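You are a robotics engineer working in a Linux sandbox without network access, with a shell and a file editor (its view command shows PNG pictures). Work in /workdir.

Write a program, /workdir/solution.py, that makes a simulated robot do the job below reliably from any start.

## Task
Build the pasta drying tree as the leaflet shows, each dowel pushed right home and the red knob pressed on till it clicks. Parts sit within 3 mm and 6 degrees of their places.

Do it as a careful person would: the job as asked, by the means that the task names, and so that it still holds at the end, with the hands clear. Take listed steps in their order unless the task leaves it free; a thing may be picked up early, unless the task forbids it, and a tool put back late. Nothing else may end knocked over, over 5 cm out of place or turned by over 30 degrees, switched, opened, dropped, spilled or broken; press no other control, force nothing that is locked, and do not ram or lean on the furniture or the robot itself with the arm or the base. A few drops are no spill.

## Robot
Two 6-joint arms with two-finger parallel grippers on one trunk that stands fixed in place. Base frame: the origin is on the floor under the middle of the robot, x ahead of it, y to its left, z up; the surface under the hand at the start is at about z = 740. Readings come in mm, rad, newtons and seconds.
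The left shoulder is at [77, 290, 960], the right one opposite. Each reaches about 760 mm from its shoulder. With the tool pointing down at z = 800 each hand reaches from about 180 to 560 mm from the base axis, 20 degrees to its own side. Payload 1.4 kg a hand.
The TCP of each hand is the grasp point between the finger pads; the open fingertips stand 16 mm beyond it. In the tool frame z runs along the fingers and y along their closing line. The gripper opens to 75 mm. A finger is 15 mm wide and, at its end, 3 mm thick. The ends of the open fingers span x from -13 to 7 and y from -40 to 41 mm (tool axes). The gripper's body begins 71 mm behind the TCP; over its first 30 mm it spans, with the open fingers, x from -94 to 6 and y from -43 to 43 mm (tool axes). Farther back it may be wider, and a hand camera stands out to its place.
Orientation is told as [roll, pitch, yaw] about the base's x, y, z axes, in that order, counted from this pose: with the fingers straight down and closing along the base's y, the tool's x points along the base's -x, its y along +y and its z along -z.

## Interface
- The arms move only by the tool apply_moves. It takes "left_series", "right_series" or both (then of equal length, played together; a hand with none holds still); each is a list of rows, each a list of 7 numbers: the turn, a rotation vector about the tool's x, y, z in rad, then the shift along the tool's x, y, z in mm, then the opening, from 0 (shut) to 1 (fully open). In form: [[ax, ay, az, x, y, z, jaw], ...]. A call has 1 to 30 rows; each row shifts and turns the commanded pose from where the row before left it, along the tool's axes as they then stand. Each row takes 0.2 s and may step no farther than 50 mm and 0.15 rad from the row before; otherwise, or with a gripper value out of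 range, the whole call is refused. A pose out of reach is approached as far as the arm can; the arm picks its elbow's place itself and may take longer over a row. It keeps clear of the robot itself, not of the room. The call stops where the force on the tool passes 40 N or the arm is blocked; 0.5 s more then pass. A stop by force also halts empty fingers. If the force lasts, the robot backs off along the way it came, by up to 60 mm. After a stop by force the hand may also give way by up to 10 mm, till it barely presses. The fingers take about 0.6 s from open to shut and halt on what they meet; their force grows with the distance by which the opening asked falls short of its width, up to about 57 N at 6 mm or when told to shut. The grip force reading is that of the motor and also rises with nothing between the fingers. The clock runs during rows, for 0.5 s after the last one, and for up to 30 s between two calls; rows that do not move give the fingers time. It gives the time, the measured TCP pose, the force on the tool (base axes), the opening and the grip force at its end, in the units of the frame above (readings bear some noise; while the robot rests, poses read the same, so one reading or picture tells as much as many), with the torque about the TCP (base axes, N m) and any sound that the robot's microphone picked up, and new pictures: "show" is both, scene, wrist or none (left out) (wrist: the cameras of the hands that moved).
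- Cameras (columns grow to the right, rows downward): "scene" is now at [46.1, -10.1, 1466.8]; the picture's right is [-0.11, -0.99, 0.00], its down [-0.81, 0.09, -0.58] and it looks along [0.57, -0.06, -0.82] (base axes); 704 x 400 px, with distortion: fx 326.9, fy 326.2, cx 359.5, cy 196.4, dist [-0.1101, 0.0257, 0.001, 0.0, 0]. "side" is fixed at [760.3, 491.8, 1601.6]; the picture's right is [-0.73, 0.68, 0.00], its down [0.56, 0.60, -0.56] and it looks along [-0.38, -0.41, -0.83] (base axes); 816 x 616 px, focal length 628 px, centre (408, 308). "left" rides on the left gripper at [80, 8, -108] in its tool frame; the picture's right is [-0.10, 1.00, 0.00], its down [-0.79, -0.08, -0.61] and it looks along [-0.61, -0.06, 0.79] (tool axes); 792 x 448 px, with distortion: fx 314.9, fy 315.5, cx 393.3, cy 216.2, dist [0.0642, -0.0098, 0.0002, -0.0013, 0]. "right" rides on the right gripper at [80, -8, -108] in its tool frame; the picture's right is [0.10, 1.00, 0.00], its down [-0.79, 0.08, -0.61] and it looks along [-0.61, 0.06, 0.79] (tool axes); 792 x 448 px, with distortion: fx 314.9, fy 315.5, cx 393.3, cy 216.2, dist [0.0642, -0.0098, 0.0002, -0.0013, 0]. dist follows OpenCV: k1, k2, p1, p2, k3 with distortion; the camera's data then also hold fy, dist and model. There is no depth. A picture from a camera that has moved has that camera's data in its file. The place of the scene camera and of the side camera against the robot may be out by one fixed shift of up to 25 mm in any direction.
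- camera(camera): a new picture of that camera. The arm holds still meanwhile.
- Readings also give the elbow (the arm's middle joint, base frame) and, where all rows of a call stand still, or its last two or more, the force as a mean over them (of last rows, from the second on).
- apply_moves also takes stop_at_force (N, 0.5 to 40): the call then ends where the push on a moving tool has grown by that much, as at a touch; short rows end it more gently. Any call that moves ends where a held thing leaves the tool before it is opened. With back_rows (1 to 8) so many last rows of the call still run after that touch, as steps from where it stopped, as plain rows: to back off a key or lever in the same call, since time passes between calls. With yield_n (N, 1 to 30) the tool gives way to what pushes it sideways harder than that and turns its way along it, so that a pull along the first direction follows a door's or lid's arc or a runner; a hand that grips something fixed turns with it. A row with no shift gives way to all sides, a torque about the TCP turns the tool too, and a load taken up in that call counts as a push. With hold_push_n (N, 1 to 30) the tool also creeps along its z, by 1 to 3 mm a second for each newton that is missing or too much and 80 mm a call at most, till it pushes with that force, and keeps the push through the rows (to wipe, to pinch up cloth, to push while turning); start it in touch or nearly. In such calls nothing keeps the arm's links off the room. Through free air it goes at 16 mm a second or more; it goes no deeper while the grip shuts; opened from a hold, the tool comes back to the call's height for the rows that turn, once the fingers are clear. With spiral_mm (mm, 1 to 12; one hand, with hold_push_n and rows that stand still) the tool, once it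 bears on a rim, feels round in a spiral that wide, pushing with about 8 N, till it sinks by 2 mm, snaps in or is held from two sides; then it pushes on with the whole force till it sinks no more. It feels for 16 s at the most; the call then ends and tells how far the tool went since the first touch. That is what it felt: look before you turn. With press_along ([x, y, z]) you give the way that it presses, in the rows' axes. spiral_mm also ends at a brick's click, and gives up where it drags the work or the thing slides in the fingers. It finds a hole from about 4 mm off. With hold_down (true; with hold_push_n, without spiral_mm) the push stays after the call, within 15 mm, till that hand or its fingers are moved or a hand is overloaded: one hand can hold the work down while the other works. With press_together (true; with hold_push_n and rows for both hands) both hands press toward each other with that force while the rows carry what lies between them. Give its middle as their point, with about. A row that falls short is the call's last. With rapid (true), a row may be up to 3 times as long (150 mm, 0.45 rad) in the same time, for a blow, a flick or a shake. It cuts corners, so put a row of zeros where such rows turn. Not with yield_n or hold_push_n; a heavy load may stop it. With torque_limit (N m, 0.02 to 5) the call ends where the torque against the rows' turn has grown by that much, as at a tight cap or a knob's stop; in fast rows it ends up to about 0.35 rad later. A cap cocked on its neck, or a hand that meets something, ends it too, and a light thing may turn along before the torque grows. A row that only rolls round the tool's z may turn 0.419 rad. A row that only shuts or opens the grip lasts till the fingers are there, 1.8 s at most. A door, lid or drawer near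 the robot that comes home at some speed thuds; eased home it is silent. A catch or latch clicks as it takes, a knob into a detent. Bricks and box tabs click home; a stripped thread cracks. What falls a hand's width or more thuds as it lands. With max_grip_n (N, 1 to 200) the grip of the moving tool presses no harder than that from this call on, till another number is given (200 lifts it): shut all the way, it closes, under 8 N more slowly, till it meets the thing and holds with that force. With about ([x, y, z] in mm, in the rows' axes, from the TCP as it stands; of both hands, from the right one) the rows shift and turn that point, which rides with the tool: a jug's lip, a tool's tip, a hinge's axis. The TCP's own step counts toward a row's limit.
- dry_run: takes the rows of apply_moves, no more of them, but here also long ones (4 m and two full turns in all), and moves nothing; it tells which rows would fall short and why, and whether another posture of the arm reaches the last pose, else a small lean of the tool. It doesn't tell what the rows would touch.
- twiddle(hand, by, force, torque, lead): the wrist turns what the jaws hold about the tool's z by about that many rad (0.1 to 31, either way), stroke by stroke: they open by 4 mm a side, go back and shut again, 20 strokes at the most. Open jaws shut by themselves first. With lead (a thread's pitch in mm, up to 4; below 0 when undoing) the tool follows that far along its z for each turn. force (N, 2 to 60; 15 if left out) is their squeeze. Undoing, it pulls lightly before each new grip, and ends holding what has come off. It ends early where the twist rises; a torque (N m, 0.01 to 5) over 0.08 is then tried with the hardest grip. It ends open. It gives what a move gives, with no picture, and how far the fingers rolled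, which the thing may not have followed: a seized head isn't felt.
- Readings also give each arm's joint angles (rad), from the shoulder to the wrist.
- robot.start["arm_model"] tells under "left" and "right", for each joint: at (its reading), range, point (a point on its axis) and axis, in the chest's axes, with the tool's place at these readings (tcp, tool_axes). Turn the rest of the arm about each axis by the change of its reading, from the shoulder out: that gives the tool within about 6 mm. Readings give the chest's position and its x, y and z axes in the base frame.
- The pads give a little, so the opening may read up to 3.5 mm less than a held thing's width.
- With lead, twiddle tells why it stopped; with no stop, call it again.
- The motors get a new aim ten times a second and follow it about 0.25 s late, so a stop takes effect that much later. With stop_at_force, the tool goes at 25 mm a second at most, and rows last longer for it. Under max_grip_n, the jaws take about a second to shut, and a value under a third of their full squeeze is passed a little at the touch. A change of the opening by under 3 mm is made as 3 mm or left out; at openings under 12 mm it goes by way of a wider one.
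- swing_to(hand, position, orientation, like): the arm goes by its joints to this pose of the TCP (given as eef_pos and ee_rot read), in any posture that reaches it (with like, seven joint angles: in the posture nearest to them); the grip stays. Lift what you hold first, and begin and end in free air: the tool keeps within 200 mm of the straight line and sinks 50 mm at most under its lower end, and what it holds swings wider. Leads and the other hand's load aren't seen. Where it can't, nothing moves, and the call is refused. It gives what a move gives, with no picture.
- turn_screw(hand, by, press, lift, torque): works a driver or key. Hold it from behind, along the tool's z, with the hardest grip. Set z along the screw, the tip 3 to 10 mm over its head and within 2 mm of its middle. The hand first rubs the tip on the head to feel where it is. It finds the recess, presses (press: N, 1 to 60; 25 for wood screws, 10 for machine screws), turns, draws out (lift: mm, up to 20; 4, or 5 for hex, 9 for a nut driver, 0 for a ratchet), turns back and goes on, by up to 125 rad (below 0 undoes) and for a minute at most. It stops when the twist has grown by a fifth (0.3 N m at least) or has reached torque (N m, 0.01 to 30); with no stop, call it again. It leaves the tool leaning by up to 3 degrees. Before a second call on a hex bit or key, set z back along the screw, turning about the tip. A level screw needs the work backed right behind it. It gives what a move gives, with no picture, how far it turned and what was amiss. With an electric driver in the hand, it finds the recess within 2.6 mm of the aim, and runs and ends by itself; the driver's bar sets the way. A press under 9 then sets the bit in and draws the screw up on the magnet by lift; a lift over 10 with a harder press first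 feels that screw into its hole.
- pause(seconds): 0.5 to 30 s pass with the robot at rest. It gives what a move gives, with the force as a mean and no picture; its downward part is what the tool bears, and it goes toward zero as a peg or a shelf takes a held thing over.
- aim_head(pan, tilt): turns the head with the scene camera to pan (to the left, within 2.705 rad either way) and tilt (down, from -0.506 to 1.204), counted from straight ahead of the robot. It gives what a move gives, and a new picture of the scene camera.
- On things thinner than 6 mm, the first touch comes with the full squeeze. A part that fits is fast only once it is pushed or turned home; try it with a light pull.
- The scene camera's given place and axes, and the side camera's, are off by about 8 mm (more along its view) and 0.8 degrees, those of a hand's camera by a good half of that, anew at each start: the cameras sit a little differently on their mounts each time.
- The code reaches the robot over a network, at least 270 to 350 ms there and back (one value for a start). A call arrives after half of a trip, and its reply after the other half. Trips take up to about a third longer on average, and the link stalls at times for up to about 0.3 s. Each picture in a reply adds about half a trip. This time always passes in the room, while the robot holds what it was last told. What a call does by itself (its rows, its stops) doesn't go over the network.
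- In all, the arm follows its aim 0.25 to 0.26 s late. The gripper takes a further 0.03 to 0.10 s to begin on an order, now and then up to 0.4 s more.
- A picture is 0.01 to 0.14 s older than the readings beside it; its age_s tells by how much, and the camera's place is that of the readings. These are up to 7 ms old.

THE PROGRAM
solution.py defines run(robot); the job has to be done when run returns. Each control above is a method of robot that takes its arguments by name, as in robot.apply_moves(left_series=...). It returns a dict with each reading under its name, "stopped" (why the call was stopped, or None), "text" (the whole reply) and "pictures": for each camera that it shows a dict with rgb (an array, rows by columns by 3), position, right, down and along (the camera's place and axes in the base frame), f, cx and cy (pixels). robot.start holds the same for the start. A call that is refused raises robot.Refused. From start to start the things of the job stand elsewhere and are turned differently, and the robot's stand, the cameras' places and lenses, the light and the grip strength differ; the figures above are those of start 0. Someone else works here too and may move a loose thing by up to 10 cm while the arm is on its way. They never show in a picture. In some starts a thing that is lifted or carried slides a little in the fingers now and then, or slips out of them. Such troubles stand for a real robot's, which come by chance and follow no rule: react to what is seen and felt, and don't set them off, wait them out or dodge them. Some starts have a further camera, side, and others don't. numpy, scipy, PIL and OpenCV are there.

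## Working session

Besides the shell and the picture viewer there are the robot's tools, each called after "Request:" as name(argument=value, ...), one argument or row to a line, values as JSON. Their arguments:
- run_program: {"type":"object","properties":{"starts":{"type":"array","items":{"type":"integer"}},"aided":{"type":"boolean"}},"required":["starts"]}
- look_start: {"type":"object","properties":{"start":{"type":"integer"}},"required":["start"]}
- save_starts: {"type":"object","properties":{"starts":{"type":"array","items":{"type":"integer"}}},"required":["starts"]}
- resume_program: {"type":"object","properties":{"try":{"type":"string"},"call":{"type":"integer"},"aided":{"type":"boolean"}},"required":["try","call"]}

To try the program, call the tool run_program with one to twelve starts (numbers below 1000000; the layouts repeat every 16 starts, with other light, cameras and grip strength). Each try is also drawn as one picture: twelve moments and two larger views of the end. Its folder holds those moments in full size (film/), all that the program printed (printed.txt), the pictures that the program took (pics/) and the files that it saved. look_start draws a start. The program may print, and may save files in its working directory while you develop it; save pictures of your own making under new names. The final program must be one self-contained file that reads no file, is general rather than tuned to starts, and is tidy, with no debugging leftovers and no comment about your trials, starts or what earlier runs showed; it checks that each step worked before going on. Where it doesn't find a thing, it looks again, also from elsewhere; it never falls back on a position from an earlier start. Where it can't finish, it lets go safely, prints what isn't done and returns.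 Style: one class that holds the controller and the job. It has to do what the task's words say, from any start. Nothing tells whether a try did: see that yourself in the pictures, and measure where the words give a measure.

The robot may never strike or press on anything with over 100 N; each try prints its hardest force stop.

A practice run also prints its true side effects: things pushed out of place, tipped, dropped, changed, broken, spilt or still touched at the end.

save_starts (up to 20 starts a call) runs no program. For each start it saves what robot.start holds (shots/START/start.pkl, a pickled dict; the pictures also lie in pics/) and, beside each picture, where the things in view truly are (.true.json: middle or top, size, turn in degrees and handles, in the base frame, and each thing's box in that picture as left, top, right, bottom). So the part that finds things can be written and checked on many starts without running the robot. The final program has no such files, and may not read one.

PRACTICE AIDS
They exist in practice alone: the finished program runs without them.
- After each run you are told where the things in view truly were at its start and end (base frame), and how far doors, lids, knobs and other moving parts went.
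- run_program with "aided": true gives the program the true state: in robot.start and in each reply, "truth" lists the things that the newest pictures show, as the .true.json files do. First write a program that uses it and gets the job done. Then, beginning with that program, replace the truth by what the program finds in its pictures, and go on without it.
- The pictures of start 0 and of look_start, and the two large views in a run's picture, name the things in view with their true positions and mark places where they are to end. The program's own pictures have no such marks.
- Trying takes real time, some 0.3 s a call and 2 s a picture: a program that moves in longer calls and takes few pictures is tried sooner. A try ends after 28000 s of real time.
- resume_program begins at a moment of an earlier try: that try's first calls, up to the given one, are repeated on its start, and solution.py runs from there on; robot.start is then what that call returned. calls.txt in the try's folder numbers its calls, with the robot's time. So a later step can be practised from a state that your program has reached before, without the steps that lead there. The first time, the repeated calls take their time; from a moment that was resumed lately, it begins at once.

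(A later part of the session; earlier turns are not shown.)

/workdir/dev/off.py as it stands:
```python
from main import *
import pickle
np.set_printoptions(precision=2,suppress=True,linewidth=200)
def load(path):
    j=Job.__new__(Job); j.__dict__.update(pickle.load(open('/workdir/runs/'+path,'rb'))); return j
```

```bash
cd /workdir/dev; cat src/30*
```

```text
# ---------------------------------------------------------------------------------------------- the parts

def slab(x0, x1, y0, y1, z0, z1):
    return np.column_stack(mesh((x0, x1), (y0, y1), (z0, z1))).astype(float)


def tenon(z0, z1):
    return np.vstack([slab(-12, 12, -8, 8, z0, z1 - 2), slab(-10, 10, -6, 6, z1, z1)])


def lathe(profile, sides):
    angles = (np.arange(sides) + 0.5) * 2 * np.pi / sides
    return np.vstack([np.c_[r * np.cos(angles), r * np.sin(angles), np.full(sides, z)] for r, z in profile])


def octagon(height):
    radius = 20 / np.cos(np.pi / 8)
    return lathe([(radius, 0), (radius, height)], 8)


def planes_of(corners):
    return np.unique(np.round(ConvexHull(corners).equations, 5), axis=0)


def within(solids, points, margin=0.0):
    inside = [(points @ planes[:, :3].T + planes[:, 3]).max(1) < margin for planes in solids]
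    return np.any([np.zeros(len(points), bool)] + inside, 0)


def edge_rows(corners, step):
    """Samples along the edges of a convex piece: point, tangent, and the normals of the two faces."""
    corners = np.unique(np.round(corners, 6), axis=0)
    hull, rows = ConvexHull(corners), []
    for face, neighbours in enumerate(hull.neighbors):
        for corner, other in enumerate(neighbours):
            first, second = hull.equations[[face, other], :3]
            if other > face and first @ second < 0.9999:
                a, b = corners[np.delete(hull.simplices[face], corner)]
                count = max(1, round(length(b - a) / step))
                rows += [(a + (b - a) * (k + 0.5) / count, unit(b - a), first, second) for k in range(count)]
    return np.array(rows)


def mark_rows(points, tangents, normal):
    """Samples of a line that is drawn on a face."""
    return np.stack(np.broadcast_arrays(points, unit(tangents), normal, normal), 1)


def shape(pieces, step=3.0, marks=()):
    """A body of convex pieces: its solids, and samples of all edges but the seams between the pieces."""
    solids, kept = [planes_of(piece) for piece in pieces], list(marks)
    for k, piece in enumerate(pieces):
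        rows, others = edge_rows(piece, step), solids[:k] + solids[k + 1:]
        keep = ~within(others, rows[:, 0] + 0.02 * (rows[:, 2] + rows[:, 3]))
        for near, far in ((2, 3), (3, 2)):
            normal = rows[:, near].copy()
            onward = rows[:, 0] + 0.05 * unit(rows[:, far] - normal * np.sum(normal * rows[:, far], 1, keepdims=True))
            below, above = within(others, onward - 0.02 * normal), within(others, onward + 0.02 * normal)
            keep &= above | ~below
            rows[below & above, far] = normal[below & above]
        kept.append(rows[keep])
    points, tangents, first, second = np.swapaxes(np.concatenate(kept), 0, 1)
    bend = np.sum(first * second, 1)
    return Box(solids=solids, points=points, tangents=tangents, first=first, second=second,
               smooth=(bend > 0.8) & (bend < 0.9999), sunk=1.7 * within(solids, points + 0.1 * unit(first + second)))


def kind(label, pieces, bulk, step=3.0, marks=(), pits=(), twins=frame()[None], tracked=True, lean=0.0):
    """A kind of thing.

    bulk: boxes round it, the main one first. pits: the mouths of its dark holes. twins: turns that leave it as it is.
    """
    boxes = [(frame((corners.max(0) + corners.min(0)) / 2), np.ptp(corners, axis=0) / 2) for corners in bulk]
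    balls = []
    for pose, half in boxes:
        radius = half.min()
        places = mesh(*[np.linspace(radius - h, h - radius, int(np.ceil(min(h / radius, 12)))) for h in half])
        balls += [(*centre, radius) for centre in np.column_stack(places) + pose[:3, 3]]
    boxes = [(spin(Y, lean) @ pose, half) for pose, half in boxes]
    pieces = [carry(spin(Y, lean), piece) for piece in pieces]
    return Box(label=label, fine=shape(pieces, step, marks), rough=shape(bulk[:1], max(step, boxes[0][1].max() / 7)),
               boxes=boxes, balls=np.array(balls), middle=boxes[0][0][:3, 3], pits=pits, twins=twins, tracked=tracked,
               pitch=np.clip(np.median(boxes[0][1]) / 3, 4, 12))


def end_for_end(thing):
    return frame(thing.middle) @ spin(X, np.pi) @ frame(-thing.middle)


def rim_of(mouth):
    """The dark rim of a countersunk hole."""
    angles = np.arange(16) * np.pi / 8
    ring = np.c_[np.cos(angles), np.sin(angles), 0 * angles] @ mouth[:3, :3].T
    return mark_rows(carry(mouth, -Z) + 5.3 * ring, np.cross(mouth[:3, 2], ring), mouth[:3, 2])


def gripper_solids(gap):
    pieces = [slab(62, 102, -20, 20, -140, -90), slab(-80, -8, -36, 36, -210, -120), slab(-94, 6.4, -50, 50, -120, -61)]
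    for side in (-1, 1):
        pieces += [(np.array(a + b) + (0, gap / 2, 0)) * (1, side, 1) for a, b in zip(FINGER_SECTIONS, FINGER_SECTIONS[1:])]
    return [planes_of(piece) for piece in pieces]


def finger_marks(gap):
    rows = []
    for side in (-1, 1):
        for ends in FINGER_EDGES:
            a, b = (np.array(ends) + (0, gap / 2, 0)) * (1, side, 1)
            rows.append(mark_rows(np.linspace(a, b, 16), b - a, X))
    return shape([], marks=rows)


# Each part has its origin at the middle of the end that goes on first, and is pushed home against its z.
TABLE = 740.0
BAR_HEIGHT, PLAIN_HEIGHT, DRILLED_HEIGHT, KNOB_CENTRE = 30.0, 95.0, 165.0, 21.5
DOWEL_LENGTH, HOLE_DEPTH, RACK_HEIGHT = 190.0, 30.0, 21.0
NOTCHES = 5.0   # how far a dowel that lies askew may sink into the rails of its rest
FLIP = spin(Z, np.pi)
SPINS = spin(Z, np.arange(0, 360, 15) * DEGREE)
LAID = spin(Y, np.pi / 2) @ spin(Z, np.pi)   # takes z to x, and x up
MOUTHS = np.array([spin(Z, (k - 2) * np.pi / 4) @ shift(20, 0, 45 + 15 * k) @ LAID for k in range(8)])
MORTISE = spin(X, np.pi)
DOWEL_SEATS = MOUTHS @ shift(z=-HOLE_DEPTH)
KNOB_PROFILE = [(15.5 * np.cos(a), KNOB_CENTRE + 15.5 * np.sin(a)) for a in np.arange(-45, 90, 15) * DEGREE]

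FOOT = kind('foot bar', [slab(-140, -25.3, -25, 25, 0, 30), slab(25.3, 140, -25, 25, 0, 30),
                         slab(-25.3, 25.3, -25, 25, 0, 15), tenon(15, 56)],
            [slab(-140, 140, -25, 25, 0, 30), slab(-12, 12, -8, 8, 30, 56)])
CROSS = kind('cross bar', [carry(turn, piece) for turn in (frame(), FLIP) for piece in (
                 slab(-25, 25, 25.4, 140, 0, 30),
                 np.vstack([slab(-25, 25, 8.25, 25.4, 15, 29), slab(-25, 25, 9.25, 25.4, 30, 30)]),
                 np.vstack([slab(12.3, 25, -9.25, 9.25, 15, 29), slab(13.3, 25, -9.25, 9.25, 30, 30)]))],
             [slab(-25, 25, -140, 140, 0, 30)], pits=[shift(z=30)])
PLAIN = kind('plain post', [octagon(PLAIN_HEIGHT), tenon(PLAIN_HEIGHT, 121)],
             [slab(-19, 19, -19, 19, 0, 102), slab(-12, 12, -8, 8, 102, 121)], 2.0, pits=[MORTISE])
DRILLED = kind('drilled post', [octagon(DRILLED_HEIGHT), lathe([(5, DRILLED_HEIGHT), (5, 176), (4, 177)], 24)],
               [slab(-19, 19, -19, 19, 0, DRILLED_HEIGHT), slab(-5, 5, -5, 5, DRILLED_HEIGHT, 177)], 2.0,
               [rim_of(mouth) for mouth in MOUTHS], [MORTISE, *MOUTHS])
DOWEL = kind('dowel', [lathe([(3.5, 0), (5, 1.5), (5, DOWEL_LENGTH - 1.5), (3.5, DOWEL_LENGTH)], 24)],
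             [slab(-4.5, 4.5, -4.5, 4.5, 0, DOWEL_LENGTH)],
             twins=np.vstack([SPINS, shift(z=DOWEL_LENGTH) @ spin(X, np.pi) @ SPINS]))
KNOB = kind('knob', [lathe(KNOB_PROFILE, 32), lathe([(12.5, 0), (12.5, 11)], 32)], [slab(-13, 13, -13, 13, 4, 35)], twins=SPINS)
RACK = kind('dowel rest', [slab(-72, 72, -154, 154, 0, 6)], [slab(-72, 72, -154, 154, 0, 7), slab(-75, -57, -154, 154, 7, 25),
                                                           slab(57, 75, -154, 154, 7, 25)], 20.0, tracked=False)
LEAFLET = kind('leaflet', [slab(0, 4, -220, 220, 0, 310)], [slab(0, 40, -230, 230, 0, 315)], 20.0,
               tracked=False, lean=28 * DEGREE)
LINK_SOLIDS = [[planes_of(box)] for box in 2 * [slab(-50, 50, -50, 50, -40, 300)] + [slab(-92, 40, -38, 38, -40, 108)]]
PLATE_SOLIDS = [planes_of(slab(-1, 1, -1, 1, -1, 1) * ROBOT_PLATE[1])]
BARS, POSTS = ('foot', 'cross'), ('plain', 'drilled')
LOOKALIKES = {'foot': 'cross', 'cross': 'foot', 'plain': 'drilled', 'drilled': 'plain'}
DOWELS = [f'dowel {k + 1}' for k in range(8)]
KINDS = {'foot': FOOT, 'cross': CROSS, 'drilled': DRILLED, 'plain': PLAIN, 'knob': KNOB,
         **dict.fromkeys(DOWELS, DOWEL), 'rack': RACK, 'leaflet': LEAFLET}


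def stance(pose, turns, *alike, propped=False):
    """A way to rest: the turns (degrees) at which it is looked for, and the flips that leave the silhouette alike."""
    return Box(pose=pose, turns=np.arange(*turns) * DEGREE, alike=np.array([frame(), *alike]), propped=propped)


def on_edge(roll):
    """The cross bar, rolled about its length."""
    return shift(z=25 * np.sin(roll)) @ spin(Y, roll)


TOPPLED = shift(z=20) @ LAID
ROLLED = shift(z=12.4) @ spin(Y, -8.4 * DEGREE) @ LAID   # the knob on its side
FLAT, STANDING = stance(frame(), (0, 180, 4)), stance(frame(), (0, 90, 30))
ON_RACK = stance(shift(z=RACK_HEIGHT) @ LAID, (0, 180, 3))
# The ways in which each part is looked for, the usual one first.
STANCES = {'foot': [FLAT], 'knob': [STANDING],
           'cross': [FLAT, *(stance(on_edge(roll * DEGREE), (0, 360, 4), propped=True) for roll in (30, 60)),
                     stance(on_edge(np.pi / 2), (0, 180, 4), end_for_end(CROSS))],
           **{name: [STANDING, stance(TOPPLED, (0, 180, 4), end_for_end(KINDS[name]))] for name in POSTS}}
STAND_OFF, LIFT = 55.0, 40.0


def gaps_to_things(balls, layout):
    """How far sets of balls keep from each box round the things of a layout."""
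    return [gap_to_box(balls, pose @ centre, half) for name, pose in layout.items() for centre, half in KINDS[name].boxes]


def grips(points, pitches, yaws, widths, costs, base=frame(), weak=False, slack=24):
    """Poses of the hand on a part: the pads at each point, the hand tipped and turned by so many degrees."""
    poses = base @ frame(points) @ hand_down(pitches * DEGREE, yaws * DEGREE) @ shift(z=-5)
    return Box(poses=poses, widths=widths + 0 * costs, weak=weak + 0 * costs, costs=costs + 3.0 * weak,
               opening=min(FULL_GAP, np.max(widths) + slack))


def foot_grips():
    pitches, yaws = mesh(np.arange(-26, 56, 8), np.arange(0, 360, 90))
    return grips((0, 0, 46), pitches, yaws, np.where(yaws % 180, 24, 16), (pitches / 45) ** 2 + 0.2 * (yaws % 180 > 0))


def cross_grips():
    places, pitches, yaws = mesh((-115, -85, -60, -46, 46, 60, 85, 115), np.arange(-30, 51, 10), (90, 270))
    return grips(np.c_[0 * places, places, 0 * places + 18], pitches, yaws, 50, (places / 55) ** 2 + (pitches / 45) ** 2)


def edgewise_grips():
    """On the cross bar's top and bottom, from one side."""
    sides, places, pitches, yaws = mesh((-1, 1), (-60, -40, 40, 60), np.arange(-30, 51, 10), (90, 270))
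    turned = shift(z=15) @ spin(Y, sides * np.pi / 2)
    return grips(np.c_[0 * places, places, 0 * places + 14], pitches, yaws, 30, (places / 55) ** 2 + (pitches / 45) ** 2, turned)


def post_grips(height, depths=(16, 32, 48, 72), slack=24):
    """From above near the top; from the side, as for a post that lies, near the middle."""
    depths, pitches, yaws = mesh(depths, (-128, -108, -88, -72, *range(-32, 66, 8), 88), np.arange(0, 360, 45))
    costs = np.minimum(((pitches - 15) / 40) ** 2, 4) + np.abs(depths - np.where(np.abs(pitches) > 44, height / 2, 32)) / 60
    return grips(np.outer(height - depths, Z), pitches, yaws, 40, costs, slack=slack)


def knob_grips(lowest, highest):
    """Round the ball; with the fingers less far over it where the table is in their way."""
    pitches, backs = mesh(np.arange(lowest, highest + 1, 5), (0, 4))
    points = KNOB_CENTRE * Z - backs[:, None] * hand_down(pitches * DEGREE)[:, :3, 2]
    return grips(points, pitches, 0, 31, ((pitches - 20) / 40) ** 2 + 0.5 * backs)


def dowel_grips():
    places, heights, pitches = mesh((115, 125, 135, 175), (2, 9), np.arange(10, 51, 5))
    costs = ((pitches - 50) / 40) ** 2 + ((places - 135) / 40) ** 2 + 1.0 * (heights > 2)
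    return grips(np.c_[places, 0 * places, heights], pitches, 180, 10, costs, inverse(LAID), (heights > 2) | (pitches < 20))


def loose_dowel_grips():
    """Anywhere along a dowel, best at its middle."""
    places, heights, pitches = mesh((20, 55, 95, 135, 170), (2, 6, 9), np.arange(-30, 46, 15))
    costs = ((pitches - 10) / 40) ** 2 + ((places - 95) / 60) ** 2 + heights / 5
    return grips(np.c_[places, 0 * places, heights], pitches, 180, 10, costs, inverse(LAID), slack=16)


def steadying_grips(holes):
    """Grips on the drilled post level with one of these holes, from behind it and to one side."""
    holes, rises, pitches = mesh(holes, (0, 8), np.arange(36, 69, 8))
    costs = ((pitches - 68) / 30) ** 2 + 0.3 * (rises == 0)
    return grips(np.outer(MOUTHS[holes, 2, 3] + rises, Z), pitches, heading(MOUTHS[holes, :3, 2]) / DEGREE - 45, 40, costs)


GRIPS = {'foot': foot_grips(), 'cross': cross_grips(), 'plain': post_grips(PLAIN_HEIGHT), 'drilled': post_grips(DRILLED_HEIGHT),
         'knob': knob_grips(-40, 60), **dict.fromkeys(DOWELS, dowel_grips())}
# The grips that serve to move a part aside, also one that has fallen: the sets are tried in turn.
MOVING_GRIPS = {'foot': [GRIPS['foot']], 'cross': [GRIPS['cross'], edgewise_grips()],
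                'plain': [GRIPS['plain'], post_grips(PLAIN_HEIGHT, (8, 32, 58, 85), 14)],
                'drilled': [GRIPS['drilled'], post_grips(DRILLED_HEIGHT, (8, 40, 72, 100, 125, 150), 14)],
                'knob': [GRIPS['knob'], knob_grips(-100, 100)], **dict.fromkeys(DOWELS, [loose_dowel_grips()])}

# How the parts join: on what, in which of these seats, how deep, how close and how much too high to aim,
# the least force of the last push, and how much they wobble afterwards.
HALF_TURNS = np.array([frame(), FLIP])
JOINS = {'cross': Box(base='foot', seats=HALF_TURNS, depth=41.0, play=1.2, high=0.0, firm=8.0, wobble=0.3),
         'plain': Box(base='foot', seats=shift(z=BAR_HEIGHT) @ HALF_TURNS, depth=26.0, play=1.1, high=0.0, firm=8.0, wobble=1.0),
         'drilled': Box(base='plain', seats=shift(z=PLAIN_HEIGHT) @ HALF_TURNS, depth=26.0, play=1.1, high=0.0, firm=8.0, wobble=1.0),
         'knob': Box(base='drilled', seats=shift(z=DRILLED_HEIGHT) @ SPINS, depth=12.0, play=0.8, high=0.0, firm=8.0, wobble=0.3)}
DOWEL_JOINS = [Box(base='drilled', seats=seat @ SPINS, depth=HOLE_DEPTH, play=0.9, high=0.6, firm=19.0, wobble=0.4)
               for seat in DOWEL_SEATS]
```

```bash
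cd /workdir; ls runs | tail -30; grep -v '\] see ' runs/053_start126/notes.txt | tail -60 | cut -c1-260
```

```text
049_start82
050_start32
050_start33
050_start35
050_start37
050_start38
050_start39
050_start40
050_start41
050_start42
050_start43
050_start46
050_start51
051_start41
052_start124
052_start125
052_start126
052_start127
052_start128
052_start129
052_start130
052_start131
052_start132
052_start133
052_start134
052_start135
053_start126
053_start128
053_start134
054_start128
[782 1411s] refit dowel 1 0.94 merit 78 0.2s
[782 1411s] miss dowel 1 [-0.1  0.6  1.7] [-0.4 -0.6 -0.8]
[782 1411s] true r 84.0 tilt 3 post [413.0, -58.0, 954.0] 0
[783 1415s] lean right 23 felt -22 err 0.32 left 23 felt -22 err 0.26
[785 1415s] refit dowel 1 0.94 merit 74 61 36 74 74 74 74 35 2.5s
[785 1415s] miss dowel 1 [-0.3  0.6  1.2] [-0.1 -0.2 -0.8]
[785 1415s] true r 83.7 tilt 3 post [412.0, -58.0, 954.0] 0
[786 1421s] lean right 29 felt -28 err 0.40 left 29 felt -28 err 0.34
[791 1429s] miss dowel 1 [-0.4  0.3  1.1] [-0.2 -0.1 -0.3]
[791 1429s] true r 83.0 tilt 4 post [412.0, -57.0, 954.0] 0
[791 1429s] DONE dowel 8 True 327s real 219s cpu 386MB
[791 1429s] STEP the knob
[791 1429s] CHECKPOINT the knob
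[798 1442s] GRIP knob right p35 [-3.  0. 26.] cost 0.2
[807 1459s] miss right hand [0.6 0.8 0.3] [ 0.1 -0.  -0.1]
[808 1461s] gap 30.0
[810 1463s] refit knob 1.00 merit 73 73 0.3s
[815 1476s] refit knob 0.95 merit 81 0.1s
[815 1476s] miss knob [-3.3  1.5 47.4] [-0.4  0.   0.3]
[818 1480s] refit knob 1.00 merit 84 0.1s
[818 1480s] miss knob [-1.5  0.8 -1.9] [0.3 1.  0.8]
[821 1484s] refit knob 1.00 merit 85 0.1s
[821 1484s] miss knob [0.2 0.1 0.3] [-0.2  0.1 -0.1]
[821 1484s] miss knob [ 0.2  0.1 18.3] [-0.2  0.1 -0.1]
[823 1489s] lean right 4 felt -1 err 0.03
[825 1489s] refit knob 0.99 merit 79 0.1s
[825 1489s] miss knob [-1.9 -0.   2.1] [ 0.2  1.6 -0.4]
[825 1489s] true [-1. -1. 96.] z[1031.0, 1069.0] yaw42.0 tilt1
[826 1493s] lean right 3 felt -5 err 0.03
[828 1493s] refit knob 0.99 merit 76 0.1s
[828 1493s] miss knob [-1.  -0.3  2. ] [-0.4 -0.5 -0.7]
[828 1493s] true [ 0.  0. 97.] z[1031.0, 1069.0] yaw42.0 tilt2
[829 1497s] lean right 6 felt -8 err 0.06
[831 1497s] refit knob 0.99 merit 78 0.1s
[831 1497s] miss knob [-1.  -0.2  1.9] [-0.2  0.2 -0.5]
[831 1497s] true [ 0.  0. 97.] z[1031.0, 1069.0] yaw43.0 tilt1
[832 1500s] lean right 9 felt -10 err 0.09
[834 1500s] refit knob 0.99 merit 77 0.1s
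[834 1500s] miss knob [-0.9 -0.2  1.8] [ 0.2  0.3 -0.4]
[834 1500s] true [ 0.  0. 97.] z[1031.0, 1068.0] yaw43.0 tilt1
[835 1504s] lean right 12 felt -12 err 0.12
[837 1504s] refit knob 0.99 merit 75 77 0.3s
[837 1504s] miss knob [-0.6 -0.   1.7] [ 0.5  0.5 -0.1]
[837 1504s] true [ 1.  0. 97.] z[1031.0, 1068.0] yaw43.0 tilt1
[838 1507s] lean right 15 felt -15 err 0.14
[840 1507s] refit knob 0.99 merit 75 0.1s
[840 1507s] miss knob [-0.3  0.   1.5] [0.8 0.3 0.2]
[840 1507s] true [ 1.  0. 97.] z[1031.0, 1068.0] yaw43.0 tilt1
[841 1511s] TEXT ['heard: snap']
[841 1511s] lean right 18 felt -17 err 0.17
[843 1511s] refit knob 1.00 merit 74 73 0.4s
[843 1511s] miss knob [-0.6  0.1  0.5] [ 0.3  0.8 -0. ]
[843 1511s] true [ 1.  0. 95.] z[1030.0, 1067.0] yaw43.0 tilt1
[844 1514s] lean right 24 felt -22 err 0.23
[849 1522s] miss knob [-0.3  0.1  0.7] [ 0.1 -0.   0.2]
[849 1522s] true [ 0.  0. 96.] z[1030.0, 1067.0] yaw43.0 tilt0
[849 1522s] DONE the knob True 116s real 231s cpu 386MB
[849 1522s] STEP clearing the hands
[849 1522s] CHECKPOINT clearing the hands
[851 1534s] DONE clearing the hands True 5s real 231s cpu 386MB
```

```bash
cd /workdir; grep -n -v '\] see ' runs/053_start126/notes.txt | grep -A28 'STEP dowel 8' | cut -c1-260; echo; cat runs/052_start126/printed.txt | head -30; sed -n 1,60p dev/src/40*
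```

```text
629:[659 1181s] STEP dowel 8
630:[659 1181s] CHECKPOINT dowel 8
632:[664 1194s] GRIP drilled right p60 [  4.   0. 160.] cost 0.4
635:[673 1213s] miss right hand [0.1 0.5 0.6] [-0.  -0.1  0.3]
636:[674 1215s] gap 39.5
639:[677 1221s] GRIP dowel 1 left p50@139 cost 6.2
641:[679 1226s] FAIL dowel 8 RuntimeError('the left arm does not reach') slide:1343 < take_hold:1651 < take_hold:2297 < pick_up:1690 < fetch:1831 < bring:1943 < mount:1953
642:[679 1226s] CHECKPOINT failed
646:[689 1253s] GRIP drilled right p60 [  4.   0. 160.] cost 0.4
649:[695 1264s] miss right hand [ 0.9  0.2 -0.1] [0.  0.  0.1]
650:[696 1265s] gap 39.5
653:[699 1271s] GRIP dowel 1 left p50@129 cost 6.3
655:[701 1276s] FAIL dowel 8 RuntimeError('the left arm does not reach') slide:1343 < take_hold:1651 < take_hold:2297 < pick_up:1690 < fetch:1831 < bring:1943 < mount:1953
656:[701 1276s] CHECKPOINT failed
660:[710 1302s] GRIP drilled right p60 [  4.   0. 160.] cost 0.4
663:[716 1313s] miss right hand [-0.6  0.6 -0.1] [-0.2 -0.1  0. ]
664:[717 1314s] gap 39.5
667:[720 1320s] GRIP dowel 1 left p50@139 cost 8.5
670:[728 1334s] miss left hand [ 0.7 -0.6 -0.6] [ 0.1  0.2 -0.1]
671:[729 1335s] gap 8.4
673:[732 1339s] refit dowel 1 1.00 merit 93 0.1s
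675:[737 1350s] refit dowel 1 1.00 merit 78 0.2s
676:[737 1350s] miss dowel 1 [ 0.3  1.  61.1] [ 0.4  0.4 -0.4]
678:[740 1354s] refit dowel 1 1.00 merit 77 0.1s
679:[740 1354s] miss dowel 1 [3.7 1.5 0.3] [-0.  -0.7 -0.6]
681:[743 1358s] refit dowel 1 1.00 merit 79 0.1s
682:[743 1358s] miss dowel 1 [ 0.2 -0.7 -0. ] [-0.2 -0.2  0.3]
683:[743 1358s] miss dowel 1 [ 0.8 -0.7 36. ] [-0.2 -0.2  0.3]
684:[745 1364s] lean right 4 felt -3 err 0.06 left 4 felt -3 err 0.04

Trouble with dowel 1: the fingers missed the dowel
Trouble with dowel 1: the dowel is not where it was
Trouble with dowel 8: the left arm does not reach
Trouble with dowel 8: the left arm finds no free way
Trouble with dowel 8: the left arm finds no free way
Trouble with dowel 8: the left arm finds no free way
Trouble with dowel 8: the left arm finds no free way
Trouble with dowel 8: the left arm finds no free way
Not done: dowel 8, the knob.
Trouble with clearing the hands: the left arm finds no free way
Trouble with clearing the hands: the left arm finds no free way
Trouble with clearing the hands: the left arm finds no free way
Trouble with clearing the hands: the left arm finds no free way
Trouble with clearing the hands: the left arm finds no free way
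Trouble with clearing the hands: the left arm finds no free way
# ---------------------------------------------------------------------------------------------- pictures

def view_of(camera, picture):
    """A picture made ready for measuring. Its tone is high on wood and on the knob, and low on the table."""
    axes = Rotation.from_matrix(np.c_[picture['right'], picture['down'], picture['along']]).as_matrix()
    image = cv2.GaussianBlur(np.asarray(picture['rgb'], np.float32), (0, 0), 0.7)
    red, _, blue = np.moveaxis(np.log(image + 15), -1, 0)
    return Box(camera=camera, image=image, tone=red - blue + 0.5 * np.minimum(blue, 4.3),
               given=frame(picture['position'], axes), focal=np.array([picture['f'], picture.get('fy', picture['f'])]),
               centre=np.array([picture['cx'], picture['cy']]) - 0.5, dist=np.asarray(picture.get('dist', np.zeros(5)), float))


def project(view, points):
    """Pixels of points in the camera's frame."""
    depth = np.maximum(points[..., 2], 1e-3)
    x, y = points[..., 0] / depth, points[..., 1] / depth
    k1, k2, p1, p2, k3 = view.dist
    r2 = np.minimum(x * x + y * y, 2.5)
    gain = 1 + r2 * (k1 + r2 * (k2 + r2 * k3))
    bent = (x * gain + 2 * p1 * x * y + p2 * (r2 + 2 * x * x), y * gain + p1 * (r2 + 2 * y * y) + 2 * p2 * x * y)
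    return np.stack(bent, -1) * view.focal + view.centre


def in_picture(view, points, border=4):
    pixels = project(view, points)
    return (points[..., 2] > 45) & np.all((pixels > border) & (pixels < np.array(view.tone.shape[::-1]) - 1 - border), -1)


def sample(image, pixels, method=cv2.INTER_LINEAR):
    """Values of an image at a two-dimensional array of pixels."""
    pixels = np.clip(pixels, -5000, 5000).astype(np.float32)
    return cv2.remap(image, pixels[..., 0], pixels[..., 1], method, borderMode=cv2.BORDER_REPLICATE)


def hidden(points, eye, solids, margin):
    """Which points lie behind one of the solids, grown by margin, as seen from eye."""
    covered = np.zeros(len(points), bool)
    for planes in solids:
        start = planes[:, :3] @ eye + planes[:, 3] - margin
        slope = (points - eye) @ planes[:, :3].T
        cross = -start / np.where(np.abs(slope) < 1e-9, 1e-9, slope)
        covered |= np.where(slope < -1e-9, cross, 0).max(1) < np.where(slope < -1e-9, 1, cross).min(1).clip(None, 1)
    return covered


def visible(view, points, blockers):
    """Which points of the camera's frame show. blockers: (solids, their pose in that frame, margin)."""
    shown = in_picture(view, points)
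    for solids, pose, margin in blockers:
        if shown.any():
            back = inverse(pose)
            shown[shown] = ~hidden(carry(back, points[shown]), back[:3, 3], solids, margin)
    return shown


def outline(view, model, pose, blockers=()):
    """The numbers of a shape's edge samples that show, and which of them lie on its silhouette."""
    sight = inverse(pose)[:3, 3] - model.points
    first, second = np.sum(sight * model.first, 1) > 0, np.sum(sight * model.second, 1) > 0
    picks = np.flatnonzero(np.where(model.smooth, first ^ second, first | second))
```

```bash
cd /workdir/dev; cat need.py | head -40; cat fake.py | head -40; grep -n "^[A-Z_]* *=\|^[A-Z_, ]* = " src/50* src/55* | head -40; cat ed.py
```

```text
"""the force under which each dowel was first truly home, and the last force that it got"""
import glob,re,os,sys,collections
need=collections.Counter(); snap=collections.Counter(); rows=[]
for run in sorted(glob.glob('/workdir/runs/0[2-9]*')):
    if not os.path.exists(run+'/notes.txt'): continue
    step=None; f=0; got=None; top=0; row=[]
    for l in open(run+'/notes.txt'):
        if ' STEP ' in l: step=l.split('STEP ')[1].strip(); got=None; top=0
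        m=re.search(r'lean \w+ (\d+) felt',l)
        if m: f=int(m[1]); top=max(top,f)
        if step=='the knob' and 'heard: snap' in l: snap[top+3]+=1
        m=re.search(r'true r ([\d.]+)',l)
        if m and step.startswith('dowel') and got is None and float(m[1])<86: got=top
        if 'DONE dowel' in l and 'True' in l and got is not None: need[got]+=1; row.append((got,top))
    if any(g>=17 for g,t in row): rows.append((os.path.basename(run),row))
print('dowels',sorted(need.items())); print('knob',sorted(snap.items()))
for r in rows[-25:]: print(r)
"""planning-only simulation with perfect knowledge"""
import sys,time,traceback
from off import *
from lay import truth
TRUE = {'pegged foot bar': 'foot', 'cross bar': 'cross', 'plain post': 'plain', 'drilled post': 'drilled', 'top knob': 'knob','dowel rest':'rack'}
class Fake(Job):
    def __init__(s,n,seed=None):
        start=pickle.load(open(f'/workdir/shots/{n}/start.pkl','rb'))
        super().__init__(Box(start=start)); s.n=n; s.log=[]; s.rng=np.random.default_rng(seed or 0); s.seed=seed
        k=0; T=truth(n)
        for t in T:
            name=TRUE.get(t['name']); P=shift(*t['centre'][:2],TABLE)@spin(Z,t['yaw']*DEGREE)
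            if t['name']=='dowel': name=DOWELS[k]; k+=1; P=P@shift(-95,0,21)@LAID
            if name: s.put(name,None,P,spread(1,1)); s.lost.discard(name)
        x0=min(t['centre'][0] for t in T)-60; s.table=ConvexHull([(x0,-600),(x0,600),(x0+700,600),(x0+700,-600)]).equations
        R=s.pose('rack'); s.put('leaflet',None,shift(R[0,3]+215,R[1,3]-30,TABLE),spread(1,1)); s.lost.discard('leaflet')
        if seed:
            for h in HANDS: s.values[h+' arm']=s.rng.normal(0,1.5*DEGREE,6)
    def scene_view(s,start):
        v=view_of('scene',start['pictures']['scene']); s.values['neck']=v.given; return v
    def get_ready(s):
        for h in HANDS: s.park(h)
    def send(s,ways,**o):
        for h,w in ways.items():
            s.aim[h]=w[-1]; s.joints[h]=w[-1]-s.trim[h]
            s.gap[h]=s.jaw[h] if h not in s.taken or s.jaw[h]>0 else s.taken[h].plan.width-1
        return {'text':''}
    def nudge(s,h,p,t=0): s.slide(h,p)
    def confirm(s,*a): pass
    def loosen(s,*a): pass
    def pin(s,*a): pass
    def is_home(s,*a): return True
    def ground(s,name,pose): s.uproot(name,None); s.values[name]=pose
    def survey(s): pass
    def glance(s): pass
    def follow(s,*a): return []
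    def inspect(s,name): s.unchecked.discard(name)
    def watch(s,*a,**k):
        ok=super().watch(*a,**k)
        if not ok: s.log.append('NOWATCH')
src/50_filter.py:3:ARM_ERROR = np.diag((np.array([1.5, 1.5, 1.5, 2.0, 2.0, 3.0]) * DEGREE) ** 2)
src/50_filter.py:4:ARM_PLAY = spread(1.8, 0.45)
src/50_filter.py:5:READING_NOISE = spread(0.4, 0.1)
src/50_filter.py:6:BEST_SITE = np.array([400.0, -60.0])
src/50_filter.py:7:HEIGHTS = {'plain': BAR_HEIGHT, 'drilled': BAR_HEIGHT + PLAIN_HEIGHT, 'knob': BAR_HEIGHT + PLAIN_HEIGHT + DRILLED_HEIGHT}
src/50_filter.py:8:SITE_RADIUS = 165.0                # round the post, the table has to be free for the base to turn
src/50_filter.py:9:KEEP_OFF = {'plain': 175.0, 'drilled': 175.0, 'knob': 270.0}   # nearer to the site, a part is in the way or out of reach
src/50_filter.py:10:PUSH_HEADING = 103 * DEGREE        # where a hole points while its dowel is pushed in
src/50_filter.py:11:LIGHT_PUSH, STRONGEST_PUSH = 4.5, 33.0   # N
src/50_filter.py:12:KNOB_STROKES = (18.0, 26.0, STRONGEST_PUSH)
src/50_filter.py:13:LONGEST_LEAD = 0.43                # rad; a joint that lags farther behind its aim counts as blocked
src/50_filter.py:14:FOUND = 0.42                       # the least support with which a thing counts as seen
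src/50_filter.py:15:TRIES = 6
src/50_filter.py:16:LOOKOUTS = (('right', (480, -330, 870)), ('left', (480, 330, 870)), ('right', (480, -60, 870)), ('left', (480, 60, 870)))
src/50_filter.py:17:PUSHER, HOLDER = 'left', 'right'
import glob
def _p(path):
    return (glob.glob(f'/workdir/dev/src/{path}*.py') or ['/workdir/dev/'+path])[0]
def sub(path, old, new, count=1):
    path=_p(path)
    s=open(path).read(); assert old in s,(path,old[:70]); open(path,'w').write(s.replace(old,new,count))
def between(path, a, b, new):
    path=_p(path)
    s=open(path).read(); i=s.index(a); j=s.index(b,i) if b else len(s); open(path,'w').write(s[:i]+new+s[j:])
```

```bash
cd /workdir/dev; cat src/50*
```

```text
# ---------------------------------------------------------------------------------------------- the job

ARM_ERROR = np.diag((np.array([1.5, 1.5, 1.5, 2.0, 2.0, 3.0]) * DEGREE) ** 2)
ARM_PLAY = spread(1.8, 0.45)
READING_NOISE = spread(0.4, 0.1)
BEST_SITE = np.array([400.0, -60.0])
HEIGHTS = {'plain': BAR_HEIGHT, 'drilled': BAR_HEIGHT + PLAIN_HEIGHT, 'knob': BAR_HEIGHT + PLAIN_HEIGHT + DRILLED_HEIGHT}
SITE_RADIUS = 165.0                # round the post, the table has to be free for the base to turn
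KEEP_OFF = {'plain': 175.0, 'drilled': 175.0, 'knob': 270.0}   # nearer to the site, a part is in the way or out of reach
PUSH_HEADING = 103 * DEGREE        # where a hole points while its dowel is pushed in
LIGHT_PUSH, STRONGEST_PUSH = 4.5, 33.0   # N
KNOB_STROKES = (18.0, 26.0, STRONGEST_PUSH)
LONGEST_LEAD = 0.43                # rad; a joint that lags farther behind its aim counts as blocked
FOUND = 0.42                       # the least support with which a thing counts as seen
TRIES = 6
LOOKOUTS = (('right', (480, -330, 870)), ('left', (480, 330, 870)), ('right', (480, -60, 870)), ('left', (480, 60, 870)))
PUSHER, HOLDER = 'left', 'right'


class Job:
    """Sees, plans and moves. A step that fails raises RuntimeError and is tried again after a fresh look."""

    def __init__(self, robot):
        self.robot = robot
        self.values, self.parents, self.slots, self.covariance = {}, {}, {}, np.zeros((0, 0))
        self.joints, self.gap, self.force, self.bracket = {}, {}, {}, {}
        self.lost, self.unchecked, self.table, self.site = set(KINDS), set(), None, None
        self.taken, self.seats, self.placed, self.bad_holds, self.snapped = {}, {}, {}, [], False
        self.dropped, self.left_at, self.refuted, self.origins = set(), {}, [], {}
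        self.put('stand', None, frame(), spread(15, 0))
        self.put('neck', 'stand', frame(), spread(0, 0))
        self.put('scene', 'neck', frame(), spread((6, 6, 10), 0.7))
        for hand in HANDS:
            self.put(f'{hand} arm', None, np.zeros(6), ARM_ERROR)
            self.put(f'{hand} hand', f'{hand} arm', frame(), ARM_PLAY)
        self.read(robot.start)
        for hand in HANDS:
            given = view_of(hand, robot.start['pictures'][hand]).given
            self.bracket[hand] = inverse(arm_at(hand, self.joints[hand]).tool) @ given
            self.put(hand, f'{hand} hand', self.bracket[hand], spread(4, 0.35))
        self.aim = dict(self.joints)
        self.trim = {hand: np.zeros(6) for hand in HANDS}
        self.jaw = dict.fromkeys(HANDS, FULL_GAP)

    # ------------------------------------------------------------------------------------------ the filter
    # Every camera, hand and thing is a node whose value is its pose on its parent; an arm's value is the
    # error of its joint readings. The covariance covers small changes of all the values.

    def put(self, name, parent, value, doubt):
        """Sets a node anew, forgetting what was known of it."""
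        if name not in self.slots:
            self.slots[name] = slice(len(self.covariance), len(self.covariance) + 6)
            self.covariance = np.pad(self.covariance, (0, 6))
        slot = self.slots[name]
        self.covariance[slot], self.covariance[:, slot] = 0, 0
        self.covariance[slot, slot] = doubt
        self.values[name], self.parents[name] = value, parent

    def loosen(self, name, doubt):
        self.covariance[self.slots[name], self.slots[name]] += doubt

    def locate(self, name):
        """A node's pose in the base frame, and how that moves with the values."""
        if name is None:
            return frame(), np.zeros((6, len(self.covariance)))
        pose, slopes = self.locate(self.parents[name])
        if name.endswith(' arm'):
            hand = name.split()[0]
            arm = arm_at(hand, self.joints[hand] + self.values[name])
            slopes[:, self.slots[name]] = np.c_[np.cross(arm.points, arm.axes), arm.axes].T
            return arm.tool, slopes
        pose = pose @ self.values[name]
        slopes[:, self.slots[name]] = adjoint(pose)
        return pose, slopes

    def pose(self, name):
        return self.locate(name)[0]

    def lineage(self, name):
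        return [] if name is None else [name, *self.lineage(self.parents[name])]

    def things(self):
        return [name for name in KINDS if name in self.values and not self.lost.intersection(self.lineage(name))]

    def parts(self):
        return [name for name in self.things() if KINDS[name].tracked]

    def riders(self, name):
        """The things that ride on a hand or on a thing, that thing included."""
        return [other for other in self.things() if name in self.lineage(other)]

    def hang(self, name, parent):
        """Makes a node ride on another parent from now on."""
        (pose, slopes), (base, base_slopes) = self.locate(name), self.locate(parent)
        change = np.eye(len(self.covariance))
        change[self.slots[name]] = adjoint(inverse(pose)) @ (slopes - base_slopes)
        self.covariance = change @ self.covariance @ change.T
        self.values[name], self.parents[name] = twist(twist_of(inverse(base) @ pose)), parent

    def uproot(self, name, parent):
        """Hangs one of several joined parts on another parent, and the rest of them on that part."""
        chain = [node for node in self.lineage(name) if node in KINDS]
        for node, below in zip(chain, [parent] + chain):
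            self.hang(node, below)

    def relabel(self, name, twin):
        """Takes a thing to lie turned in a way that leaves its outline as it is."""
        change = np.eye(len(self.covariance))
        change[self.slots[name], self.slots[name]] = adjoint(inverse(twin))
        self.covariance = change @ self.covariance @ change.T
        self.values[name] = self.values[name] @ twin

    def stepped(self, values, step):
        return {name: value + step[self.slots[name]] if value.ndim == 1 else value @ twist(step[self.slots[name]])
                for name, value in values.items()}

    def pin(self, name, base, place, doubt):
        """Tells the filter that a node lies at place on base, within this doubt."""
        (pose, slopes), (base_pose, base_slopes) = self.locate(name), self.locate(base)
        slopes = adjoint(inverse(pose)) @ (slopes - base_slopes)
        gain = self.covariance @ slopes.T @ np.linalg.inv(slopes @ self.covariance @ slopes.T + doubt)
        self.values = self.stepped(self.values, gain @ twist_of(inverse(pose) @ base_pose @ place))
        self.covariance = self.covariance - gain @ slopes @ self.covariance

    def read(self, reply):
        for hand in HANDS:
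            axes = Rotation.from_euler('xyz', reply[f'{hand}_ee_rot']).as_matrix()
            self.note_posture(hand, frame(reply[f'{hand}_eef_pos'], axes) @ hand_down())
            self.gap[hand], self.force[hand] = reply[f'{hand}_finger_gap'], np.array(reply[f'{hand}_wrist_force'])

    def note_posture(self, hand, tool):
        """Takes a reading of the tool's pose; the farther the arm has gone, the less is known of its play."""
        joints = joints_at(hand, tool)
        way = length(joints - self.joints.get(hand, joints))
        self.joints[hand] = joints
        if way > 1e-3:
            name, kept = f'{hand} hand', np.exp(-way / 0.8)
            self.values[name] = twist(kept * twist_of(self.values[name]))
            self.covariance[self.slots[name]] *= kept
            self.covariance[:, self.slots[name]] *= kept
            self.loosen(name, (1 - kept ** 2) * ARM_PLAY + READING_NOISE * min(1.0, way / 0.01))

    # ------------------------------------------------------------------------------------------ seeing

    def photo(self, camera):
        view = view_of(camera, self.robot.camera(camera=camera)['pictures'][camera])
        if camera == 'scene':
            self.values['neck'] = view.given
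        return view

    def blockers(self, camera, eye=None):
        """All that may stand in a camera's way, by name: solids, their pose in the camera's frame, and a margin."""
        back = inverse(self.pose(camera) if eye is None else eye)
        found = {name: (KINDS[name].fine.solids, back @ self.pose(name), 0.8) for name in self.things()}
        found['plate'] = (PLATE_SOLIDS, back @ ROBOT_PLATE[0], 0.0)
        for hand in HANDS:
            if hand == camera:
                found[f'{hand} hand'] = (gripper_solids(self.gap[hand])[2:], inverse(self.values[hand]), 1.0)
            else:
                found[f'{hand} hand'] = (gripper_solids(self.gap[hand]), back @ self.pose(f'{hand} hand'), 3.0)
                for k, link in enumerate(arm_at(hand, self.joints[hand]).links[1:4]):
                    found[f'{hand} link {k}'] = (LINK_SOLIDS[k], back @ link, 0.0)
        return found

    def lay(self, sights, root, anew):
        """Lays each sight's edges into its picture; anew also works out which show. Seams between parts have no say."""
        blockers = {camera: self.blockers(camera) for camera in {s.view.camera for s in sights}} if anew else None
        for sight in sights:
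            (eye, eye_slopes), (pose, slopes) = self.locate(sight.view.camera), self.locate(sight.name)
            pose = inverse(eye) @ pose
            if anew:
                others = {name: blocker for name, blocker in blockers[sight.view.camera].items() if name != sight.name}
                sight.picks, sight.rim = outline(sight.view, sight.model, pose, others.values())
                sight.say = np.where(sight.rim, 1, 0.1)
                for solids, place, _ in [others[name] for name in BARS + POSTS if name in others and sight.name in KINDS]:
                    seam = within(solids, carry(inverse(place) @ pose, sight.model.points[sight.picks]), 4.0)
                    sight.rim[seam], sight.say[seam] = False, 0
            sight.line = trace(sight.view, sight.model, pose, sight.picks)
            sight.modes = adjoint(inverse(eye)) @ (slopes - eye_slopes) @ root
        return [sight for sight in sights if len(sight.picks)]

    def hunt(self, sights):
        """A coarse search along the filter's main doubts for the step that best lays the silhouettes on wood."""
        stride = max(1, sum(sight.rim.sum() for sight in sights) // 200)
        rims = [(s, np.flatnonzero(s.rim)[::stride]) for s in sights if s.rim.any()]
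        moves = [s.line.slopes[picks].reshape(-1, 6) @ s.modes for s, picks in rims]
        if not moves:
            return 0.0
        _, sizes, modes = np.linalg.svd(np.vstack(moves) / np.sqrt(sum(map(len, moves)) / 2), full_matrices=False)
        modes = modes[sizes > 1.0][:8].T
        if not modes.size:
            return 0.0
        random, mean, root = np.random.default_rng(0), np.zeros(modes.shape[1]), 1.3 * np.eye(modes.shape[1])
        for gap, count in ((5, 5000), (4, 2000), (3, 1000), (2.5, 800), (2, 600), (1.5, 600)):
            tries = mean + random.standard_normal((count, len(mean))) @ root.T
            scores = -0.3 * np.sum(tries ** 2, 1)
            for (sight, picks), move in zip(rims, moves):
                pixels = sight.line.pixels[picks] + (tries @ (move @ modes).T).reshape(count, -1, 2)
                reach = gap * sight.line.normals[picks] * (0.5 if sight.view.camera == 'scene' else 1)
                scores += contrast(sight.view.tone, pixels - reach, pixels + reach).sum(1)
            best, weights = tries[np.argsort(-scores)[:30]], np.linspace(1, 0.1, 30) ** 2
            mean = np.average(best, 0, weights)
            root = np.linalg.cholesky(1.5 * np.atleast_2d(np.cov(best.T, aweights=weights)) + 0.03 * root @ root.T)
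        return modes @ best[:5].mean(0)

    def settle(self, sights, prior, root, total, widths):
        """Draws the edges home from a first guess, trusting ever narrower bands of pixels round them."""
        for number, width in enumerate(widths):
            self.values = self.stepped(prior, root @ total)
            shown = self.lay(sights, root, number == 0)
            for sight in shown:
                sight.width = max(0.5, width * (0.6 if sight.view.camera == 'scene' else 1))
                sight.offsets, sight.clear, wooden = edges_near(sight.view, sight.line, max(5, round(2 * sight.width)))
                sight.trust = sight.clear * (wooden if sight.name in KINDS else 1)
                sight.slopes = np.einsum('nij,ni->nj', sight.line.slopes, sight.line.normals)
                sight.density = np.clip(np.r_[length(np.diff(sight.line.pixels, axis=0)), 3] / 3, 0.2, 1)
            step = np.zeros(len(total))
            for _ in range(3):
                information, pull, score = np.eye(len(total)), -total, 0.0
                for sight in shown:
                    weights, offsets = self.match(sight, sight.slopes @ (sight.modes @ step))
                    information = information + sight.modes.T @ (sight.slopes.T * weights @ sight.slopes) @ sight.modes
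                    pull = pull + sight.modes.T @ (sight.slopes.T @ (weights * offsets))
                    score += weights.sum()
                step = np.linalg.solve(information, pull)
            total = total + step
        return Box(total=total, information=information, score=score - 0.5 * total @ total)

    def fit(self, sights):
        """Updates the filter with the edges of these sights, and notes on each which of them were found."""
        sizes, axes = np.linalg.eigh(self.covariance)
        root = axes[:, sizes > 1e-12] * np.sqrt(sizes[sizes > 1e-12])
        prior, still = self.values, np.zeros(root.shape[1])
        guesses = [still, still + self.hunt(self.lay(sights, root, True))]
        best = max((self.settle(sights, prior, root, guess, (4, 3, 2, 1.4, 1)) for guess in guesses), key=lambda fit: fit.score)
        best = self.settle(sights, prior, root, best.total, (1, 0.7, 0.5, 0.5))
        self.values = self.stepped(prior, root @ best.total)
        self.covariance = root @ np.linalg.solve(best.information, root.T)

    @staticmethod
    def match(sight, expected):
        """Picks for each sample the edge that agrees best with the offset expected; gives weights and offsets."""
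        sight.errors = np.abs(sight.offsets - expected[:, None])
        agreement = sight.trust / (1 + (sight.errors / (1.5 * sight.width)) ** 2) ** 2
        best = (np.arange(len(expected)), np.argmax(agreement, 1))
        return agreement[best] * sight.density / max(1.0, sight.width) ** 2, sight.offsets[best]

    @staticmethod
    def merit(sights):
        """How closely the fitted silhouettes lie on edges of wood, from 0 to 1; every picture has about the same say."""
        found, count = 1.5, 2.5
        for sight in [sight for sight in sights if len(sight.picks)]:
            weights = sight.density * sight.rim * min(1, 25 / (sight.density @ sight.rim + 1))
            found, count = found + weights @ (sight.trust / (1 + (sight.errors / 2) ** 4)).max(1), count + weights.sum()
        return found / count

    def support(self, name, sights):
        """The share of a thing's edges that was found, for that way of moving it in which the share is least."""
        middle, found, expected, count = self.pose(name) @ frame(KINDS[name].middle), 0, 0, 25
        for sight in sights:
            slopes = sight.slopes @ adjoint(inverse(self.pose(sight.view.camera)) @ middle) / sight.line.scale[:, None]
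            glare = sample(sight.view.image, sight.line.pixels[None])[0].min(-1) > 240
            weights = sight.density * sight.say * np.where(glare, 0.2, 1)
            hits = np.any((sight.errors < np.clip(2.5 * sight.line.scale, 2, 5)[:, None]) & (sight.clear > 0.15), 1)
            found, expected = found + slopes.T * (weights * hits) @ slopes, expected + slopes.T * weights @ slopes
            count += weights.sum()
        slight = 0.02 * count * np.diag([1, 1, 1, 1600, 1600, 1600])
        return np.linalg.eigvals(np.linalg.solve(expected + slight, found + slight)).real.min()

    def sights(self, views, names):
        return [Box(view=view, name=name, model=KINDS[name].fine) for view in views for name in names
                if in_picture(view, carry(inverse(self.pose(view.camera)) @ self.pose(name), KINDS[name].balls[:, :3]), -40).any()]

    def judge(self, sights):
        """The support of each thing of which enough shows in these fitted sights."""
        shown = {name: [sight for sight in sights if sight.name == name and len(sight.picks)] for name in KINDS}
        return {name: self.support(name, own) for name, own in shown.items() if sum(sight.density.sum() for sight in own) > 8}

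    def see(self, views, names=None):
        """Fits the things to the pictures, leaving out those that are not where they were. Gives their support."""
        sights = self.sights(views, self.parts() if names is None else names)
        before, seen = (self.values, self.covariance), {}
        while sights:
            for in_own_hand in (True, False):
                group = [sight for sight in sights if (sight.name in self.riders(f'{sight.view.camera} hand')) == in_own_hand]
                if group:
                    self.fit(group)
            seen.update(self.judge(sights))
            if all(seen.get(sight.name, 1) > FOUND for sight in sights):
                break
            self.values, self.covariance = before
            sights = [sight for sight in sights if seen.get(sight.name, 0) > FOUND]
        return seen

    def find_mount(self, hand, views):
        """Finds where a hand's camera sits, from the edges of the open fingers."""
        model, mount = finger_marks(self.gap[hand]), self.bracket[hand]
        moves = np.column_stack(mesh(*[np.arange(-12, 12.1, 1.5)] * 3))
        scores = np.zeros(len(moves))
        for view in views:
            normals, image = trace(view, model, inverse(mount), slice(None)).normals, np.log(view.image + 15)
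            for batch in np.array_split(np.arange(len(moves)), 10):
                pixels = project(view, carry(inverse(mount), model.points - moves[batch, None]))
                profile = np.array([sample(image, pixels + step * normals) for step in range(-3, 4)])
                scores[batch] += np.minimum(length(profile[2:] - profile[:-2]).max(0), 0.25).mean(1)
        self.put(hand, f'{hand} hand', frame(moves[np.argmax(scores)]) @ mount, spread(1.5, 0.35))
        self.fit([Box(view=view, name=f'{hand} hand', model=model) for view in views])
        self.loosen(hand, spread(0.3, 0.1))

    def likenesses(self, name):
        """The turns of a part that cannot be told apart from afar: a post's sides and ends, the ways a knob may lie."""
        pose, ball = self.pose(name), shift(z=KNOB_CENTRE)
        if name == 'knob':
            rolled = spin(Z, np.arange(0, 360, 6) * DEGREE) @ frame(axes=ROLLED[:3, :3])
            return inverse(pose) @ frame((pose @ ball)[:3, 3]) @ np.vstack([frame()[None], rolled]) @ inverse(ball)
        if stands(pose):
            return spin(Z, np.arange(0, 360 if name in POSTS else 1, 4) * DEGREE)
        if name not in POSTS:
            return np.array([frame(), end_for_end(KINDS[name])])
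        shifts, rolls = mesh(np.arange(-30, 31, 2), np.arange(0, 360, 45) * DEGREE)
        return np.vstack([flip @ shift(z=shifts) @ spin(Z, rolls) for flip in (frame(), end_for_end(KINDS[name]))])

    def find_turn(self, name, view):
        """Finds from its finer edges and its holes how a part is turned."""
        thing, turns = KINDS[name], self.likenesses(name)
        blockers = [blocker for other, blocker in self.blockers(view.camera).items() if other != name]
        scores = np.zeros(len(turns))
        for k, pose in enumerate(inverse(self.pose(view.camera)) @ self.pose(name) @ turns):
            picks, _ = outline(view, thing.fine, pose, blockers)
            if len(picks):
                offsets, trust, _ = edges_near(view, trace(view, thing.fine, pose, picks), 2)
                scores[k] = np.sum((trust / (1 + offsets ** 2)).max(1) - 0.2) + 30 * darkness(view, thing, pose, blockers)
        self.relabel(name, turns[np.argmax(scores)])
        self.jog(name, 1, 3)
```

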